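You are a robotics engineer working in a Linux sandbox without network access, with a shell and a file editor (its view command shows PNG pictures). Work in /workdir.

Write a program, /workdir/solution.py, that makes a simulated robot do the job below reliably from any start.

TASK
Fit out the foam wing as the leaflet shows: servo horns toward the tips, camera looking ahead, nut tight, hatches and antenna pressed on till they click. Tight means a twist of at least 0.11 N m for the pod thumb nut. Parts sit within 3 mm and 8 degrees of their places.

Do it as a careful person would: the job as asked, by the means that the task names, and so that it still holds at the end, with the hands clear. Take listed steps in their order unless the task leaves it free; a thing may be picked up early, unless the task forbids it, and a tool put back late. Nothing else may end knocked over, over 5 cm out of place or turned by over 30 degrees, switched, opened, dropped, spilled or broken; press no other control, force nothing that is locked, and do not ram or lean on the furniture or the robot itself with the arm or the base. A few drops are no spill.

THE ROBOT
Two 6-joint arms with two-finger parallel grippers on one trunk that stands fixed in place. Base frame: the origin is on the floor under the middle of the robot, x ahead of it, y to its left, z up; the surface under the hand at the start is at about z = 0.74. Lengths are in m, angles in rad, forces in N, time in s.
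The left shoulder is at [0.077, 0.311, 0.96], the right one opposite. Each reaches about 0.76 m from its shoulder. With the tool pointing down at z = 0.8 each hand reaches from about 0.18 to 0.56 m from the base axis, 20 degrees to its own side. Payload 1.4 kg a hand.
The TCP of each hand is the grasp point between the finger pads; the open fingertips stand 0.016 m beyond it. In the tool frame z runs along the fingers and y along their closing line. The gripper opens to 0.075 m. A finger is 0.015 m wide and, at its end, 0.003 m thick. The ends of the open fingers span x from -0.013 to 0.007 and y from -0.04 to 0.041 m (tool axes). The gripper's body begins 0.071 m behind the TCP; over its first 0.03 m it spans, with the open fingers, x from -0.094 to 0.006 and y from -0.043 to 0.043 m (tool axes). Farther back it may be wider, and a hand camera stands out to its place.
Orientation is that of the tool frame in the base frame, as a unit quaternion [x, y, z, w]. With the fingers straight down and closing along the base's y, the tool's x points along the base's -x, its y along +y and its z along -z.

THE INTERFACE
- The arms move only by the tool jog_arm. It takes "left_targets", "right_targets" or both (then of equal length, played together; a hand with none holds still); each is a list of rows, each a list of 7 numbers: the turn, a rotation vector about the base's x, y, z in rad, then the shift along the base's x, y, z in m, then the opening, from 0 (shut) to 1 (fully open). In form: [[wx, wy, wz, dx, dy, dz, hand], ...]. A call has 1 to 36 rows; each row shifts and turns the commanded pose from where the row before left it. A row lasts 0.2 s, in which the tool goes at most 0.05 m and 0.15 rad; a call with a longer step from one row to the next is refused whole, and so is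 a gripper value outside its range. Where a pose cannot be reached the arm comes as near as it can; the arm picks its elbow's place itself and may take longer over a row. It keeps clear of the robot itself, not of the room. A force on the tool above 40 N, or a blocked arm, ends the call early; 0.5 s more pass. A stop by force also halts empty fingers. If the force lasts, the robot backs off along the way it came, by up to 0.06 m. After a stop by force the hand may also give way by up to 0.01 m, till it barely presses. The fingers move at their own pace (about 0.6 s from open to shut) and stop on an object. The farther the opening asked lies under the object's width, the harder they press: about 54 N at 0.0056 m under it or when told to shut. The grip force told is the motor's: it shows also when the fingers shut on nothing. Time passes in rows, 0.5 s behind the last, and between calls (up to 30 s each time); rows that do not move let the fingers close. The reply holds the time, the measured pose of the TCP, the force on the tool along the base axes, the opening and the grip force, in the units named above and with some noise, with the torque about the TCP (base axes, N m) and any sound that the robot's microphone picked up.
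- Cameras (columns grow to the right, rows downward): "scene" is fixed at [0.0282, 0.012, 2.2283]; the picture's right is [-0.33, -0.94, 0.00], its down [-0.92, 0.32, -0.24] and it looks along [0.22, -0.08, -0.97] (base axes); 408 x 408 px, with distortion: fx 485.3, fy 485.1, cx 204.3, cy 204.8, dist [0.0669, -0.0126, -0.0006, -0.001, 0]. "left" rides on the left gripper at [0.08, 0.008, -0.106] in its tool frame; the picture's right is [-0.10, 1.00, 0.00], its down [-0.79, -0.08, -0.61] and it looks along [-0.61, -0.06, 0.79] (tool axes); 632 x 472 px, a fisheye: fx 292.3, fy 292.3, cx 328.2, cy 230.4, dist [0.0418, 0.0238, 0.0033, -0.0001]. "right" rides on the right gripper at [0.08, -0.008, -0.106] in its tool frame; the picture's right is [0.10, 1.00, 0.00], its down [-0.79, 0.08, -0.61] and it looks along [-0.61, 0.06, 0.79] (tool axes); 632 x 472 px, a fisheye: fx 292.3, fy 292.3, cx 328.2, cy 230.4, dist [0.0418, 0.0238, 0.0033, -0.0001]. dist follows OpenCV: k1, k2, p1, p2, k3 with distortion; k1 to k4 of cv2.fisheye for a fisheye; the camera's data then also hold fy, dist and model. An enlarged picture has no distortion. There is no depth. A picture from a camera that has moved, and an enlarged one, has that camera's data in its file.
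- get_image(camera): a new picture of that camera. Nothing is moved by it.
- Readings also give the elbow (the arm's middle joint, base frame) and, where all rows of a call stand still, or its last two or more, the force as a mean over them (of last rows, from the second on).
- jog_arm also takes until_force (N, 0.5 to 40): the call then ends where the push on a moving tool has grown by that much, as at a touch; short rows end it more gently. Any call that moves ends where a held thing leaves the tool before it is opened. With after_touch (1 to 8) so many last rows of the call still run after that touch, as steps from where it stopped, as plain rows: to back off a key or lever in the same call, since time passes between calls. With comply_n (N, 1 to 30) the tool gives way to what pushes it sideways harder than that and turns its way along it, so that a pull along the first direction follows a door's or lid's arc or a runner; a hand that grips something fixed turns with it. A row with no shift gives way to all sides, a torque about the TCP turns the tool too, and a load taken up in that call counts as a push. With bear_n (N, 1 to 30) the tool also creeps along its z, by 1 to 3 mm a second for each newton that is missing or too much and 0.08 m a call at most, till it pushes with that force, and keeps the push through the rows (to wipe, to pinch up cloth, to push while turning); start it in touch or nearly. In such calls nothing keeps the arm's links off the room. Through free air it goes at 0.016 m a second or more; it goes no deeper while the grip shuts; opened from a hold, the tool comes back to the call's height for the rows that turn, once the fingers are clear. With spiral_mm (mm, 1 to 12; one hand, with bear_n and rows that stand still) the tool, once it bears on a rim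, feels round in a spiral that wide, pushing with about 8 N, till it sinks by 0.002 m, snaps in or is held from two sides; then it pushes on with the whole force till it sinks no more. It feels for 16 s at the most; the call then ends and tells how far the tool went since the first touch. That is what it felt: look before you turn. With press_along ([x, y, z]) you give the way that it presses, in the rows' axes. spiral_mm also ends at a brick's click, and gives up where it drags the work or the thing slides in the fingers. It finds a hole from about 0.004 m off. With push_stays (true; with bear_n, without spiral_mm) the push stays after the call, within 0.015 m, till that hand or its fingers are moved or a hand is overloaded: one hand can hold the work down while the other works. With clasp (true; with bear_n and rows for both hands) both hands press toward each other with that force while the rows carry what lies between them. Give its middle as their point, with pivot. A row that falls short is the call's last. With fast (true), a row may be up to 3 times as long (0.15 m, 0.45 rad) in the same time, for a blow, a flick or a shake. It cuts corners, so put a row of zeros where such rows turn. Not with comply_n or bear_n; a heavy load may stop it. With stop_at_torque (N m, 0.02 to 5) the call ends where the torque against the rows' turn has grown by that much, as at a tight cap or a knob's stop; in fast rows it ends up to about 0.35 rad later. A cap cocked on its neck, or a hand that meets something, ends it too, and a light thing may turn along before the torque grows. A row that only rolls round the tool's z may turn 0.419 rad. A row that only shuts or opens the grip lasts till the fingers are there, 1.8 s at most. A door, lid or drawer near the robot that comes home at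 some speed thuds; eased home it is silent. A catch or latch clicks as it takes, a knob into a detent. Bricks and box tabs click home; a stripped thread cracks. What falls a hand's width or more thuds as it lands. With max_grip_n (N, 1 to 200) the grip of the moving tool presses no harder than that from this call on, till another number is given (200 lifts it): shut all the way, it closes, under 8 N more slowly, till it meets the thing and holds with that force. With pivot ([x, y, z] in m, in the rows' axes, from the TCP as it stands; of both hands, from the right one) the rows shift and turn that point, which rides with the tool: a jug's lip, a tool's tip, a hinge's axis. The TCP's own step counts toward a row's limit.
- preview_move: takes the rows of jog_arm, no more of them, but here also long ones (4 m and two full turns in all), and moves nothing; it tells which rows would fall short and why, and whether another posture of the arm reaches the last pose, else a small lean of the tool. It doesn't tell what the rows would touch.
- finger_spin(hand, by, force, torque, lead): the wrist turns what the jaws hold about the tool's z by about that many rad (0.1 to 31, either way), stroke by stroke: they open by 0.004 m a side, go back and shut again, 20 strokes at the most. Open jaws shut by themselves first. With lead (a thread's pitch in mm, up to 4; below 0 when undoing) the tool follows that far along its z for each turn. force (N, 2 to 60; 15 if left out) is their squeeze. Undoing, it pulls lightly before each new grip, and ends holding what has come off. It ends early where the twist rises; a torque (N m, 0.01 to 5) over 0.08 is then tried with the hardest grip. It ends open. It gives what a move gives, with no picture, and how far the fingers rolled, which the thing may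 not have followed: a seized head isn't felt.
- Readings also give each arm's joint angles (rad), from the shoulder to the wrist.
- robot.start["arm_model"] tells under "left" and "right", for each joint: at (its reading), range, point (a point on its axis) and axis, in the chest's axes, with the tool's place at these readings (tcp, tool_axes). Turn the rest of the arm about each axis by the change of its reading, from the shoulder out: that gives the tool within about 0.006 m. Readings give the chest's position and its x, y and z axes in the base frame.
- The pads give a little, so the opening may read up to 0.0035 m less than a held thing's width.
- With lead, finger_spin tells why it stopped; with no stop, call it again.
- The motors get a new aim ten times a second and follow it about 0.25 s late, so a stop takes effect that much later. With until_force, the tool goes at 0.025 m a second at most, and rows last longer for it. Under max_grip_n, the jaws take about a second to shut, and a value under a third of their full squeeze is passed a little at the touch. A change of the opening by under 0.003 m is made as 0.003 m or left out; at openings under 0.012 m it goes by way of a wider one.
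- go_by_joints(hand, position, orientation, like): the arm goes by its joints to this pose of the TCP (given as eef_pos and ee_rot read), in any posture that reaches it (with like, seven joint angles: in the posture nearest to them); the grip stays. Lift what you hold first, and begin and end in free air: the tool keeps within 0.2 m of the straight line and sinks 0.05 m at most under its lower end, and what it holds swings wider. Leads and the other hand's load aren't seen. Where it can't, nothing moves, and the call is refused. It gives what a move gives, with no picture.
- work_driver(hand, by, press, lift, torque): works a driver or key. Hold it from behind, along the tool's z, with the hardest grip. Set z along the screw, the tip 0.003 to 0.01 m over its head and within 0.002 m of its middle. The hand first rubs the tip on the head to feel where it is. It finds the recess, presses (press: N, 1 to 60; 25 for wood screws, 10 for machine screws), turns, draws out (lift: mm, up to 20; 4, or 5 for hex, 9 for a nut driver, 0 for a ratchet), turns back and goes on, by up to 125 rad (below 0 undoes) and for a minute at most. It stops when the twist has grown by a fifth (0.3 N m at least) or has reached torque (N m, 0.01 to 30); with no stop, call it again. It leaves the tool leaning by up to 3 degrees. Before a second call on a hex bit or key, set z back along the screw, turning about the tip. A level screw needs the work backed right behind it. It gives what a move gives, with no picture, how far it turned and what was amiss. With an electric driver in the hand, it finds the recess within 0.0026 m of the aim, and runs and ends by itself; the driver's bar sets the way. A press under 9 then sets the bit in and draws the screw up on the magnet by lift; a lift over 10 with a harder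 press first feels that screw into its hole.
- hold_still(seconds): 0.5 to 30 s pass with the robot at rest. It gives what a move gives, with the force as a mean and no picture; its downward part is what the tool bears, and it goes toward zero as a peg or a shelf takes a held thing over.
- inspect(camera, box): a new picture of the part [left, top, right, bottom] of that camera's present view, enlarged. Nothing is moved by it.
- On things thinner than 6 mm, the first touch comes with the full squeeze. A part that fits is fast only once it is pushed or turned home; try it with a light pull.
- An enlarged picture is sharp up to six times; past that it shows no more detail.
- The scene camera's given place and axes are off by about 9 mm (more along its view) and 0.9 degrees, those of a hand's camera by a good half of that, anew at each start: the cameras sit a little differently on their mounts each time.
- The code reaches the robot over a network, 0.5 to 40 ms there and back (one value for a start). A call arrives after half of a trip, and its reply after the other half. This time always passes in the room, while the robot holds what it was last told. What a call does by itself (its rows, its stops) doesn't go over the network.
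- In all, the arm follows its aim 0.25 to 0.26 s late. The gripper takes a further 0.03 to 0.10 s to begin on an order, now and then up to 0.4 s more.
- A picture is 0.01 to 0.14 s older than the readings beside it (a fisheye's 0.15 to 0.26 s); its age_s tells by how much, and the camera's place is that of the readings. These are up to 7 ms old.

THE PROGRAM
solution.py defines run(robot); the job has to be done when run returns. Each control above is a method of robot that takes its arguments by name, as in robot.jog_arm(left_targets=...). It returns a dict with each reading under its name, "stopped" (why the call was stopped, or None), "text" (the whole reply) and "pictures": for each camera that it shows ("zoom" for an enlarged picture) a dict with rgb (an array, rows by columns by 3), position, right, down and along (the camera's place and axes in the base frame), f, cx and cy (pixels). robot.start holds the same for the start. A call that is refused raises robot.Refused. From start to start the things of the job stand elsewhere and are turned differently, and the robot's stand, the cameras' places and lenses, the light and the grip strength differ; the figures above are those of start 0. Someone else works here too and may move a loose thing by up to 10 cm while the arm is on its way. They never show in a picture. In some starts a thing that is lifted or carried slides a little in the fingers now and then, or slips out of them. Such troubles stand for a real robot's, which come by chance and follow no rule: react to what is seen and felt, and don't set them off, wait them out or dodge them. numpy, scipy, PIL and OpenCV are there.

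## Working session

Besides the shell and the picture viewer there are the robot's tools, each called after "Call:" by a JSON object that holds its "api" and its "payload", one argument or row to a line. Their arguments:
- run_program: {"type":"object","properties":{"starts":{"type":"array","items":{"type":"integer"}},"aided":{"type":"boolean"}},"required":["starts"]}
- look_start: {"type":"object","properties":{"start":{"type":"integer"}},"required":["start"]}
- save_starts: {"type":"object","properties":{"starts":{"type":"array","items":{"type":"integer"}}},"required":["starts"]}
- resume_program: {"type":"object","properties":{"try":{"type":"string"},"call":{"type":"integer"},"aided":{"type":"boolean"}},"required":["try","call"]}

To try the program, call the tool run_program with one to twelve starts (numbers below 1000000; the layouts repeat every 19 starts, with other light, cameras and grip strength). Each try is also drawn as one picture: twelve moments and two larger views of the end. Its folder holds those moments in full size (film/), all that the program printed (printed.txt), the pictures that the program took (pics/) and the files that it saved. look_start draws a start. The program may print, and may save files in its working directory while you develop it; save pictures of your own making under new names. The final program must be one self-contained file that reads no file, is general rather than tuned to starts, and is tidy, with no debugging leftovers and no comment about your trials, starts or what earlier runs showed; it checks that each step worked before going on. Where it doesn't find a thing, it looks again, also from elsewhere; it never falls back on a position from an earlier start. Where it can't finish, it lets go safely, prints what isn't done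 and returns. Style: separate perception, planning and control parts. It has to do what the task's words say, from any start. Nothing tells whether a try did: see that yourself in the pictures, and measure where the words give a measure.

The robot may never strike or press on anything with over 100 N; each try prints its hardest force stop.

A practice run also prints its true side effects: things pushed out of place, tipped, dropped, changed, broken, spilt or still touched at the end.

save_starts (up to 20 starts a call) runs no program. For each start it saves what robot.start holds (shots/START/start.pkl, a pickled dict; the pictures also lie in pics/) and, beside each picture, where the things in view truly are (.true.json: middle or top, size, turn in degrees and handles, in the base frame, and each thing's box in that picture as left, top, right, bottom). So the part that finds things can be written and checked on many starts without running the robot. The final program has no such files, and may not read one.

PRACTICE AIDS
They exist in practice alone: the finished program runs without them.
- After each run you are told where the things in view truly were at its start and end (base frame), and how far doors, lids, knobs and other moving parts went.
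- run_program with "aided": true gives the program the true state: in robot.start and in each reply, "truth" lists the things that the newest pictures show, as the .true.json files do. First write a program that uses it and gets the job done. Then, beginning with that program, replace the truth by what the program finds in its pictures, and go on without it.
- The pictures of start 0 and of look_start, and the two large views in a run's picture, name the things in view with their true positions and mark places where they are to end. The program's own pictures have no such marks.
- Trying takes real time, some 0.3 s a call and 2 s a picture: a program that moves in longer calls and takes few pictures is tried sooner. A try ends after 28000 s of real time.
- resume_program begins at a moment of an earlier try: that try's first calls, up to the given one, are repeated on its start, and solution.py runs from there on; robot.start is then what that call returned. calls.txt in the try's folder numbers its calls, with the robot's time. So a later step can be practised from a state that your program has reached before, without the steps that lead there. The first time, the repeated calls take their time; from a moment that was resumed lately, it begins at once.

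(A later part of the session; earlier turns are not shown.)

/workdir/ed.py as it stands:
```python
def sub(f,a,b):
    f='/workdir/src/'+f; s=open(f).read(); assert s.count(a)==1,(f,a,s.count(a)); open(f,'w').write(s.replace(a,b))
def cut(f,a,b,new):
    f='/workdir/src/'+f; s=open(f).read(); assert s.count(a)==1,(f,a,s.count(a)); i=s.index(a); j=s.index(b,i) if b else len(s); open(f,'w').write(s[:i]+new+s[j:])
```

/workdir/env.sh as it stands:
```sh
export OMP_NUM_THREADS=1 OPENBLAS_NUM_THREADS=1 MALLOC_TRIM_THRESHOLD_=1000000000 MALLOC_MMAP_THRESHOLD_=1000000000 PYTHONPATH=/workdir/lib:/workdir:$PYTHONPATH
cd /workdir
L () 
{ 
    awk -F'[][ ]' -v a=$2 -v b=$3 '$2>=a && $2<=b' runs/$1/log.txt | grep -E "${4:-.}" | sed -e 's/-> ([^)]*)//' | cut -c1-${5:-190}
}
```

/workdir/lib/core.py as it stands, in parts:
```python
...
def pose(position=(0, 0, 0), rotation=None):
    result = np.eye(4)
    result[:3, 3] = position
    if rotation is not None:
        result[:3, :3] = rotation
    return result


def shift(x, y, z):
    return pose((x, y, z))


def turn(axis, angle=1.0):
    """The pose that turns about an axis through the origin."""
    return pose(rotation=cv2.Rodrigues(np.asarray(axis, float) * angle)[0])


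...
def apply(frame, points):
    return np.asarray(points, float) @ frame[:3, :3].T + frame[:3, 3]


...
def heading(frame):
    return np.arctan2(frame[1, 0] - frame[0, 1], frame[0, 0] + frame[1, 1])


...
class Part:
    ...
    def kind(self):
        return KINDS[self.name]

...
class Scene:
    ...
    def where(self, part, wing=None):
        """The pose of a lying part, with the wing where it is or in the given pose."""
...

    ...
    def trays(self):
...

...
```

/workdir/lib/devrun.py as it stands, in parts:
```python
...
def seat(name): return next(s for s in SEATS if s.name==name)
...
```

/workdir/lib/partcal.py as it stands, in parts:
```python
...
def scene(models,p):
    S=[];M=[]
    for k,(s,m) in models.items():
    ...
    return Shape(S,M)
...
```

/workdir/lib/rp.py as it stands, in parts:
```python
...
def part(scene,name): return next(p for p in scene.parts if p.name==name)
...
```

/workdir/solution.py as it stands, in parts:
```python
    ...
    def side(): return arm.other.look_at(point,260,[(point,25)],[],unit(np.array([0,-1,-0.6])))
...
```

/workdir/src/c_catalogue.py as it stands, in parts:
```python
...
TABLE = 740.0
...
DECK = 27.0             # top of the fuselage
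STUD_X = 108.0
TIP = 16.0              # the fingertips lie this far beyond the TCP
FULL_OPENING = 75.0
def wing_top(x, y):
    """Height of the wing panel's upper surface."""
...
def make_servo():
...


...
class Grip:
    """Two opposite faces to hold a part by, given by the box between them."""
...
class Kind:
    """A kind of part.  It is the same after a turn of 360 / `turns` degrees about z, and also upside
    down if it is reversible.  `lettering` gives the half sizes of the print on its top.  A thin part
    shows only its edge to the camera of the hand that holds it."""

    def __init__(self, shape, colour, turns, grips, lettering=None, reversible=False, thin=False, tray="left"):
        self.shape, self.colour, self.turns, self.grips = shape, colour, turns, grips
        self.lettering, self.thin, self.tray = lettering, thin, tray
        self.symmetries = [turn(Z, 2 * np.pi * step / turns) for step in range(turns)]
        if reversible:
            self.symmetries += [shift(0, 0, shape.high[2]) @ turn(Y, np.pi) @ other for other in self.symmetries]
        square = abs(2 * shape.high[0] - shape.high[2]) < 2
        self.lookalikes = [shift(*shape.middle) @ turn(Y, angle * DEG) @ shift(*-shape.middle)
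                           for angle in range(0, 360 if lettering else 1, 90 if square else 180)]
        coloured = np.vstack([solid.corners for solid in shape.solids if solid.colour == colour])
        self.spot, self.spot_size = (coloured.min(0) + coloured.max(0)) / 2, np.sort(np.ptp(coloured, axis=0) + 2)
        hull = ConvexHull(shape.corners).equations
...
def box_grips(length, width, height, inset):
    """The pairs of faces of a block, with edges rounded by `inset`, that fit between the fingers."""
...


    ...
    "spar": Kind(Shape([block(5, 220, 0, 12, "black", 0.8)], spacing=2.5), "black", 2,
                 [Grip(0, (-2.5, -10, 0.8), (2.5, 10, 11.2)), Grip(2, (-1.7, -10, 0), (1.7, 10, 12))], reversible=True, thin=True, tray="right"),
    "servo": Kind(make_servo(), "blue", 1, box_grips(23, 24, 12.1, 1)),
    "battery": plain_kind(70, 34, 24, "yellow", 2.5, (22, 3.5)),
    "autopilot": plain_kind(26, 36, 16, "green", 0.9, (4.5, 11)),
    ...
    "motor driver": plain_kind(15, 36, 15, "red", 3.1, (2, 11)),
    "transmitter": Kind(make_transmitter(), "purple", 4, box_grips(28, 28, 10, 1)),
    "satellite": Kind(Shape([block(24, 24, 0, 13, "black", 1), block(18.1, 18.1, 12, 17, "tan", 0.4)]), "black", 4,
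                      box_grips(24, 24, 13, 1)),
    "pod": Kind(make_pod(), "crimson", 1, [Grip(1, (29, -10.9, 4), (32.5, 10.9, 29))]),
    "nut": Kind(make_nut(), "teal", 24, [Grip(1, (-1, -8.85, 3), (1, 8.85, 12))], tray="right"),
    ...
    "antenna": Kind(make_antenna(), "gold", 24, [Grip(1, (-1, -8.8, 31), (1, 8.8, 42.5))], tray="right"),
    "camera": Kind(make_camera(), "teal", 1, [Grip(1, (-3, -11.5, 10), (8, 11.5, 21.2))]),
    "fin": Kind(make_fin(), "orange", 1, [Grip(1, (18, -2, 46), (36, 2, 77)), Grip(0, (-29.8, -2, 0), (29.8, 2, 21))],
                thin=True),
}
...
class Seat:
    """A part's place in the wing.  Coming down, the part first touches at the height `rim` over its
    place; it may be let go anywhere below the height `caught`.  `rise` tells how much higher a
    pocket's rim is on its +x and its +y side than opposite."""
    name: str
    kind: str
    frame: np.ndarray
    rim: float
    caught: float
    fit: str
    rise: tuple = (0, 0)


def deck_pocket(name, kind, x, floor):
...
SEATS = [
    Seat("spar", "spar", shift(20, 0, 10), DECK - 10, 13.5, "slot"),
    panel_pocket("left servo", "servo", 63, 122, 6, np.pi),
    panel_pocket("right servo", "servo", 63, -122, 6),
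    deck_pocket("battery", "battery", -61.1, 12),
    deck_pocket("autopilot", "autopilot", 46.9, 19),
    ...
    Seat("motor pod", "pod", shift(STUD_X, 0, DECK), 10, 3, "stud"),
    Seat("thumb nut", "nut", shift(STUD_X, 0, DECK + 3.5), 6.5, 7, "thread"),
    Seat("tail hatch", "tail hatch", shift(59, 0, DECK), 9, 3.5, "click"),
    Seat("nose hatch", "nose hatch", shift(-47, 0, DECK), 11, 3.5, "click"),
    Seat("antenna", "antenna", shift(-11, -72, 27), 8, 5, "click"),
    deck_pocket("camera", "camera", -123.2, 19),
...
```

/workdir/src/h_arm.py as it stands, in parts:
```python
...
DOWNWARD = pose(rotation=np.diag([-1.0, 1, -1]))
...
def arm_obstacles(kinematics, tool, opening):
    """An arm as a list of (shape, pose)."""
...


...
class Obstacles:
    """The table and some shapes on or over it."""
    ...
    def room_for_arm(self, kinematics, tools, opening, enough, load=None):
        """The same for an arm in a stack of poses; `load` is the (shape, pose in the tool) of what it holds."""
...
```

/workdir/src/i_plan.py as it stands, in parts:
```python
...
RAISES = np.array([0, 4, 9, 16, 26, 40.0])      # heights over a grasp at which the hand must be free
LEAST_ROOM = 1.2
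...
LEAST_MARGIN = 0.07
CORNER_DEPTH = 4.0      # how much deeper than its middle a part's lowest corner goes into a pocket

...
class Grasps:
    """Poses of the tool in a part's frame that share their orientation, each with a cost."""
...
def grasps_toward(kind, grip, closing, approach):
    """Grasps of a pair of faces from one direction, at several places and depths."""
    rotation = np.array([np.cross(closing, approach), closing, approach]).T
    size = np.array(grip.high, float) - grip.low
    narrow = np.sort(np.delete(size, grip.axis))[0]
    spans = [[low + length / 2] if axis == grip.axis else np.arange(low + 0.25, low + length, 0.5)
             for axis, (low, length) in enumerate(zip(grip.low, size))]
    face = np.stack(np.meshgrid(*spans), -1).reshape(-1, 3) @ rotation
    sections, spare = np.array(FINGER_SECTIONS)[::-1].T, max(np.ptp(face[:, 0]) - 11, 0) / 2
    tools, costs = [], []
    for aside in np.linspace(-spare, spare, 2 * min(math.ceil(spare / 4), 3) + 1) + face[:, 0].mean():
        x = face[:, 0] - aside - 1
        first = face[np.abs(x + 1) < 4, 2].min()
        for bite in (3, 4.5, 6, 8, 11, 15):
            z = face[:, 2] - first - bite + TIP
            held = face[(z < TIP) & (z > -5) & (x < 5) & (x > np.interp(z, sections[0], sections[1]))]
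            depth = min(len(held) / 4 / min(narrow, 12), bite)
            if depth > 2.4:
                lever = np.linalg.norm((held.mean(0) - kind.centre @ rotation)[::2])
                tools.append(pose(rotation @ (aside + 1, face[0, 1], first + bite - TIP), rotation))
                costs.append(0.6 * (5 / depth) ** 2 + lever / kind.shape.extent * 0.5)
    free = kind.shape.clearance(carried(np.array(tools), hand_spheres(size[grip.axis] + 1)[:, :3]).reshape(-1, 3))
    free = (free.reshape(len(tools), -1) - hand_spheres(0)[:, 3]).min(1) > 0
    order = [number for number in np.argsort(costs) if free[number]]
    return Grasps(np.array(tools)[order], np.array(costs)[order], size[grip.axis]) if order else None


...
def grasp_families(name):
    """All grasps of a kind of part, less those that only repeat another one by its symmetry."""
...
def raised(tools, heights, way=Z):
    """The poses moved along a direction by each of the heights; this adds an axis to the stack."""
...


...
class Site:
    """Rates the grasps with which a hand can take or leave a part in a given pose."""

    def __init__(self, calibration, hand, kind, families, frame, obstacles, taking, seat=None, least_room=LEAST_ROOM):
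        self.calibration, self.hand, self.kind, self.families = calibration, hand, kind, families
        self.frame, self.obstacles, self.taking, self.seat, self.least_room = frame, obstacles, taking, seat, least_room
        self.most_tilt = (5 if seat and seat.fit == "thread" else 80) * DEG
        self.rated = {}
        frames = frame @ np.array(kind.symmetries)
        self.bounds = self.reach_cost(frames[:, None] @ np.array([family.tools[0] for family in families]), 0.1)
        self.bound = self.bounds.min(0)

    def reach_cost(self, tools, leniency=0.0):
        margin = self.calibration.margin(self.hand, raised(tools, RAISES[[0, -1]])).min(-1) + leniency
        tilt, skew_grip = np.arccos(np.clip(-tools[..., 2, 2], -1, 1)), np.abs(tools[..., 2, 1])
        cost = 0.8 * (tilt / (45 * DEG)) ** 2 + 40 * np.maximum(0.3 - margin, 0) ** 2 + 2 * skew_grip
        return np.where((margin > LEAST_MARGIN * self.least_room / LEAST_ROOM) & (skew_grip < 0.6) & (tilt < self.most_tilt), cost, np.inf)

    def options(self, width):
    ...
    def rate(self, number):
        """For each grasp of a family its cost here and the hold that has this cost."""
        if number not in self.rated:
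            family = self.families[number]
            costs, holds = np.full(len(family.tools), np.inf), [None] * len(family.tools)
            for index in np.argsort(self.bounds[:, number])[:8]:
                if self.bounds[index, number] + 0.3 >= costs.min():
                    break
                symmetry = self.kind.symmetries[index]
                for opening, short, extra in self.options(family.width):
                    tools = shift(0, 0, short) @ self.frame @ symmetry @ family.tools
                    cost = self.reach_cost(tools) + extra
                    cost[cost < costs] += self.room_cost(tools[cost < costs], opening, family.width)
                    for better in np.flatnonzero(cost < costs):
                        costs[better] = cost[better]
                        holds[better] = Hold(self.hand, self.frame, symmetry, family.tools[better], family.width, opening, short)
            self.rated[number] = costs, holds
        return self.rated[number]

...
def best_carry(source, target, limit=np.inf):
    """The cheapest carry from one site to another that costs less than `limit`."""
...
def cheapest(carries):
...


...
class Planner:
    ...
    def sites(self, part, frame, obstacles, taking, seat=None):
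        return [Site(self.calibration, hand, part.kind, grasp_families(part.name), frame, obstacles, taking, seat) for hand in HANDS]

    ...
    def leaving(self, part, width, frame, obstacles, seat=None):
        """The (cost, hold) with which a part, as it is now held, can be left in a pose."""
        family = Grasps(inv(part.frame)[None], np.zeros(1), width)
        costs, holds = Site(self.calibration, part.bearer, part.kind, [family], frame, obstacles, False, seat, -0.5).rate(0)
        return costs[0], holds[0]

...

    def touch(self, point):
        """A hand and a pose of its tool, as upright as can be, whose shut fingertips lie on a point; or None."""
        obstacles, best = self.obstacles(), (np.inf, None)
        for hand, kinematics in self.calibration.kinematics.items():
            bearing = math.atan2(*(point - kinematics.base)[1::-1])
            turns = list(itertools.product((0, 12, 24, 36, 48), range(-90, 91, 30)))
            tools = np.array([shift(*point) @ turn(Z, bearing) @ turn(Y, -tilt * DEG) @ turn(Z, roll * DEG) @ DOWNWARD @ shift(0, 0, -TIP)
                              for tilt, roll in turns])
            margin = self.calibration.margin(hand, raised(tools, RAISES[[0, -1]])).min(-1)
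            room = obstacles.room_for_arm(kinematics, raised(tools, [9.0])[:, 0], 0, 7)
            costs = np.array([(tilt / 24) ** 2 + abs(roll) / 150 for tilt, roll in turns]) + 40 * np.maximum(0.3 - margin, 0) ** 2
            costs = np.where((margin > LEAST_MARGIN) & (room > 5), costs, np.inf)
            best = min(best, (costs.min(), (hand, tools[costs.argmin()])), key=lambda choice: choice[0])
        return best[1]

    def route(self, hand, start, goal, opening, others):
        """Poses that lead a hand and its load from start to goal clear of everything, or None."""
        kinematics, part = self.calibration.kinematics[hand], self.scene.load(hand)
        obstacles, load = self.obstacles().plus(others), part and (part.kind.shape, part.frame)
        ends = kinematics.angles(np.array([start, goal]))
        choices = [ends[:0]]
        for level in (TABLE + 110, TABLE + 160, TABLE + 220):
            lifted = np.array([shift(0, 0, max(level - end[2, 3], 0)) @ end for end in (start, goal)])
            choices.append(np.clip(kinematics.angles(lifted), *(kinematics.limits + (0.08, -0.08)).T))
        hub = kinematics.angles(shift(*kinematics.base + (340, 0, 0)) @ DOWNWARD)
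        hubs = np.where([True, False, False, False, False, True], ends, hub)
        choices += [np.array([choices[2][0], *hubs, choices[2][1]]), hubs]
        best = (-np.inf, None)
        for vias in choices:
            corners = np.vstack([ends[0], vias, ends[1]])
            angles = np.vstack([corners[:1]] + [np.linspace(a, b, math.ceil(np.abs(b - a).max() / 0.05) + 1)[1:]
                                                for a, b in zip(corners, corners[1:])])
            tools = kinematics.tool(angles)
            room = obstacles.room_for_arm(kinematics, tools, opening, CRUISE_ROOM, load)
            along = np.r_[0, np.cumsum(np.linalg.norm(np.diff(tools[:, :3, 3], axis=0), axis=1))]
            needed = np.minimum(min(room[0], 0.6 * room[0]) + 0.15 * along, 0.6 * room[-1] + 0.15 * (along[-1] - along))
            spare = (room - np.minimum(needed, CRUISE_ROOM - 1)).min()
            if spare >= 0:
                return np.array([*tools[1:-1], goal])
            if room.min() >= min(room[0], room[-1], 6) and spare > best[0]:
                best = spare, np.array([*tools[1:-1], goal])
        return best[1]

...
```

```bash
cd /workdir; source env.sh; cat ed.py; python3 - <<'EOF'
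from ed import *
# ---------- catalogue
sub('c_catalogue.py','''    shows only its edge to the camera of the hand that holds it."""

    def __init__(self, shape, colour, turns, grips, lettering=None, reversible=False, thin=False, tray="left"):
        self.shape, self.colour, self.turns, self.grips = shape, colour, turns, grips
        self.lettering, self.thin, self.tray = lettering, thin, tray
''','''    shows only its edge to the camera of the hand that holds it.  `knobs` are the points to press it on."""

    def __init__(self, shape, colour, turns, grips, lettering=None, reversible=False, thin=False, tray="left", knobs=None):
        self.shape, self.colour, self.turns, self.grips = shape, colour, turns, grips
        self.lettering, self.thin, self.tray = lettering, thin, tray
        self.knobs = np.array(knobs or [(0, 0, shape.high[2])], float)
''')
sub('c_catalogue.py','''Grip(2, (-1.7, -10, 0), (1.7, 10, 12))], reversible=True, thin=True, tray="right"),
    "servo": Kind(make_servo(), "blue", 1, box_grips(23, 24, 12.1, 1)),''','''Grip(2, (-1.7, -10, 0), (1.7, 10, 12))],
                 reversible=True, thin=True, tray="right", knobs=[(0, y, 12) for y in (0, -50, 50)]),
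    "servo": Kind(make_servo(), "blue", 1, box_grips(23, 24, 12.1, 1), knobs=[(0, 6, 12.1)]),''')
sub('c_catalogue.py','''4, box_grips(28, 28, 10, 1)),''','''4, box_grips(28, 28, 10, 1), knobs=[(x, 0, 10) for x in (-10.5, 10.5)]),''')
sub('c_catalogue.py','''(32.5, 10.9, 29))]),''','''(32.5, 10.9, 29))],
                knobs=[(7, y, 3.5) for y in (-10, 10)]),''')
sub('c_catalogue.py','''(8, 11.5, 21.2))]),''','''(8, 11.5, 21.2))], knobs=[(2, 0, 24.9)]),''')
sub('c_catalogue.py','''                thin=True),''','''                thin=True, knobs=[(21, 0, 78)]),''')
sub('c_catalogue.py','''    pocket's rim is on its +x and its +y side than opposite."""''','''    pocket's rim is on its +x and its +y side than opposite.  `leans` limits, in degrees, how far the
    tool may lean toward its camera's side."""''')
sub('c_catalogue.py','''    rise: tuple = (0, 0)
''','''    rise: tuple = (0, 0)
    leans: tuple = (-90, 90)
''')
sub('c_catalogue.py','''DECK + 3.5), 6.5, 7, "thread"),''','''DECK + 3.5), 6.5, 4, "thread", leans=(10, 35)),''')
sub('c_catalogue.py','''shift(59, 0, DECK), 9, 3.5''','''shift(59, 0, DECK), 5, 3.5''')
sub('c_catalogue.py','''shift(-47, 0, DECK), 11, 3.5''','''shift(-47, 0, DECK), 5, 3.5''')
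sub('c_catalogue.py','''8, 5, "click"),''','''8, 5, "click", leans=(-8, 8)),''')
# ---------- planner
sub('i_plan.py','''                lever = np.linalg.norm((held.mean(0) - kind.centre @ rotation)[::2])
''','''                lever = rotation @ held.mean(0) - kind.centre
''')
sub('i_plan.py','''lever / kind.shape.extent * 0.5)''','''0.5 * np.linalg.norm(lever) / kind.shape.extent + lever[:2] @ lever[:2] / 15 ** 2)''')
sub('i_plan.py','''    def __init__(self, calibration, hand, kind, families, frame, obstacles, taking, seat=None, least_room=LEAST_ROOM):
        self.calibration, self.hand, self.kind, self.families = calibration, hand, kind, families
''','''    def __init__(self, calibration, hand, symmetries, families, frame, obstacles, taking, seat=None, least_room=LEAST_ROOM):
        self.calibration, self.hand, self.symmetries, self.families = calibration, hand, symmetries, families
''')
sub('i_plan.py','''        self.most_tilt = (5 if seat and seat.fit == "thread" else 80) * DEG
''','')
sub('i_plan.py','np.array(kind.symmetries)','np.array(symmetries)')
sub('i_plan.py','self.kind.symmetries[index]','self.symmetries[index]')
sub('i_plan.py','''        return np.where((margin > LEAST_MARGIN * self.least_room / LEAST_ROOM) & (skew_grip < 0.6) & (tilt < self.most_tilt), cost, np.inf)
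''','''        fits = (margin > LEAST_MARGIN * self.least_room / LEAST_ROOM) & (skew_grip < 0.6) & (tilt < 80 * DEG)
        if self.seat:
            lean = -np.sign(tools[..., 2, 0]) * tilt / DEG
            fits &= (lean > self.seat.leans[0]) & (lean < self.seat.leans[1])
        return np.where(fits, cost, np.inf)
''')
sub('i_plan.py','''Site(self.calibration, hand, part.kind, grasp_families(part.name), frame, obstacles, taking, seat) for hand in HANDS]''',
 '''Site(self.calibration, hand, part.kind.symmetries, grasp_families(part.name), frame, obstacles, taking, seat)
                for hand in HANDS]''')
sub('i_plan.py','part.bearer, part.kind, [family]','part.bearer, part.kind.symmetries, [family]')
cut('i_plan.py','    def touch(self','    def route(self','''    def touch(self, points, hands=HANDS, others=()):
        """A hand and a pose of its tool, as upright as can be, whose shut fingertips lie on one of the points."""
        obstacles, others, best = self.obstacles(), Obstacles(others), (np.inf, None, None)
        turns = list(itertools.product((0, 10, 20, 30, 45), range(-90, 91, 30)))
        for hand, point in itertools.product(hands, points):
            kinematics = self.calibration.kinematics[hand]
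            tools = np.array([shift(*point) @ self.facing(hand, point) @ turn(Y, -tilt * DEG) @ turn(Z, roll * DEG) @ TIP_DOWN
                              for tilt, roll in turns])
            margin = self.calibration.margin(hand, raised(tools, RAISES[[0, -1]])).min(-1)
            room = obstacles.room_for_arm(kinematics, shift(0, 0, 9) @ tools, 0, 7)
            distance = others.room_for_arm(kinematics, shift(0, 0, 30) @ tools, 0, 40)
            costs = np.array([(tilt / 15) ** 2 + abs(roll) / 150 for tilt, roll in turns]) + 40 * np.maximum(0.3 - margin, 0) ** 2
            costs = np.where((margin > LEAST_MARGIN) & (room > 2) & (distance > 12), costs + (7 - room) / 3 + (40 - distance) / 15, np.inf)
            best = min(best, (costs.min(), hand, tools[costs.argmin()]), key=lambda choice: choice[0])
        return best[1:]

    def facing(self, hand, point):
        """The turn that takes x to the direction from an arm's base to a point."""
        return turn(Z, math.atan2(*(point - self.calibration.kinematics[hand].base)[1::-1]))

    def rolls(self, hand, tool, way, opening):
        """The poses of a tool rolled round the stud, as far as it can go one way; 1 is the way that tightens."""
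        axis = self.scene.wing @ shift(STUD_X, 0, 0)
        tools = np.array([axis @ turn(Z, -way * angle * DEG) @ inv(axis) @ tool for angle in range(0, 221, 5)])
        obstacles = self.obstacles(*[part for part in self.scene.parts if part.name == "nut"])
        room = obstacles.room_for_arm(self.calibration.kinematics[hand], shift(0, 0, 4) @ tools, opening, 4)
        free = (self.calibration.margin(hand, tools) > 0.16) & (room > 2)
        return tools[:max(np.argmin(np.r_[free, False]), 1)]

    def stroke(self, hand, height):
        """The poses through which a hand turns the nut, which stands at a height over its seat, in one go."""
        point = apply(self.scene.wing @ NUT_SEAT.frame, (0, 0, max(height, 0.8) + 4.5))
        tools = [shift(*point) @ self.facing(hand, point) @ turn(Y, -lean * DEG) @ TIP_DOWN for lean in (15, 24, 33)]
        strokes = [np.array([*self.rolls(hand, tool, -1, 20)[:0:-1], *self.rolls(hand, tool, 1, 20)]) for tool in tools]
        return max(strokes, key=lambda stroke: min(len(stroke), 32))

    def steadying(self, hand, other, stroke):
        """A pose in which a hand holds the wing down, clear of the other hand's stroke."""
        swept = sum((arm_obstacles(self.calibration.kinematics[other], tool, 26) for tool in [*stroke[::5], stroke[-1]]), [])
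        spots = [(x, SIDE[hand] * y, wing_top(x, y)) for x, y in ((36, 172), (15, 140), (-8, 112), (-55, 48))]
        return self.touch(apply(self.scene.wing, spots), [hand], swept)[1]

    def wing_goal(self):
        """Where the wing is to be slid so that all its seats are in reach; None if they are."""
        wing, base = self.scene.wing, self.calibration.kinematics["right"].base
        farthest = np.clip(base[0] + math.sqrt(max(490 ** 2 - (wing[1, 3] - base[1]) ** 2, 0)) - STUD_X, 345, 400)
        if 312 < wing[0, 3] < farthest and abs(heading(wing)) < 14 * DEG:
            return None
        middle = np.mean([frame[1, 3] for _, frame in self.scene.trays()]) if len(self.scene.trays()) == 2 else wing[1, 3]
        return shift(np.clip(wing[0, 3], 332, max(farthest - 25, 332)), np.clip(wing[1, 3], middle - 12, middle + 12), TABLE)

    def wing_carry(self, goal):
        """How a hand takes the wing by its fuselage and draws it to a pose."""
        ends = (-93, 88) if goal[0, 3] < self.scene.wing[0, 3] else (88, -93)
        families = [Grasps(np.array([shift(x, 0, 13) @ turn(Y, lean * DEG) @ turn(Z, flip) @ TIP_DOWN for x in ends]),
                           np.array([0, 2.0]), FUSELAGE_WIDTH) for lean in range(-45, 46, 15) for flip in (0, np.pi)]
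        return cheapest(best_carry(*[Site(self.calibration, hand, [np.eye(4)], families, wing, self.obstacles(wing=wing), True)
                                     for wing in (self.scene.wing, goal)]) for hand in HANDS)

''')
sub('i_plan.py','''CORNER_DEPTH = 4.0 ''','''TIP_DOWN = DOWNWARD @ shift(0, 0, -TIP)         # an upright tool with its fingertips at the origin
CORNER_DEPTH = 4.0 ''')
sub('c_catalogue.py','''STUD_X = 108.0
''','''FUSELAGE_WIDTH = 63.6
STUD_X = 108.0
''')
open('src/c_catalogue.py','a').write('NUT_SEAT = next(seat for seat in SEATS if seat.fit == "thread")\n')
EOF
tail -5 src/c_catalogue.py; sed -n 1,20p src/h_arm.py | grep -n DOWNWARD
```

```text
def sub(f,a,b):
    f='/workdir/src/'+f; s=open(f).read(); assert s.count(a)==1,(f,a,s.count(a)); open(f,'w').write(s.replace(a,b))
def cut(f,a,b,new):
    f='/workdir/src/'+f; s=open(f).read(); assert s.count(a)==1,(f,a,s.count(a)); i=s.index(a); j=s.index(b,i) if b else len(s); open(f,'w').write(s[:i]+new+s[j:])
    deck_pocket("camera", "camera", -123.2, 19),
    Seat("right fin", "fin", shift(79.2, -202, 6), 15.8, 11, "slot"),
    Seat("left fin", "fin", shift(79.2, 202, 6), 15.8, 11, "slot"),
]
NUT_SEAT = next(seat for seat in SEATS if seat.fit == "thread")
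5:DOWNWARD = pose(rotation=np.diag([-1.0, 1, -1]))
```

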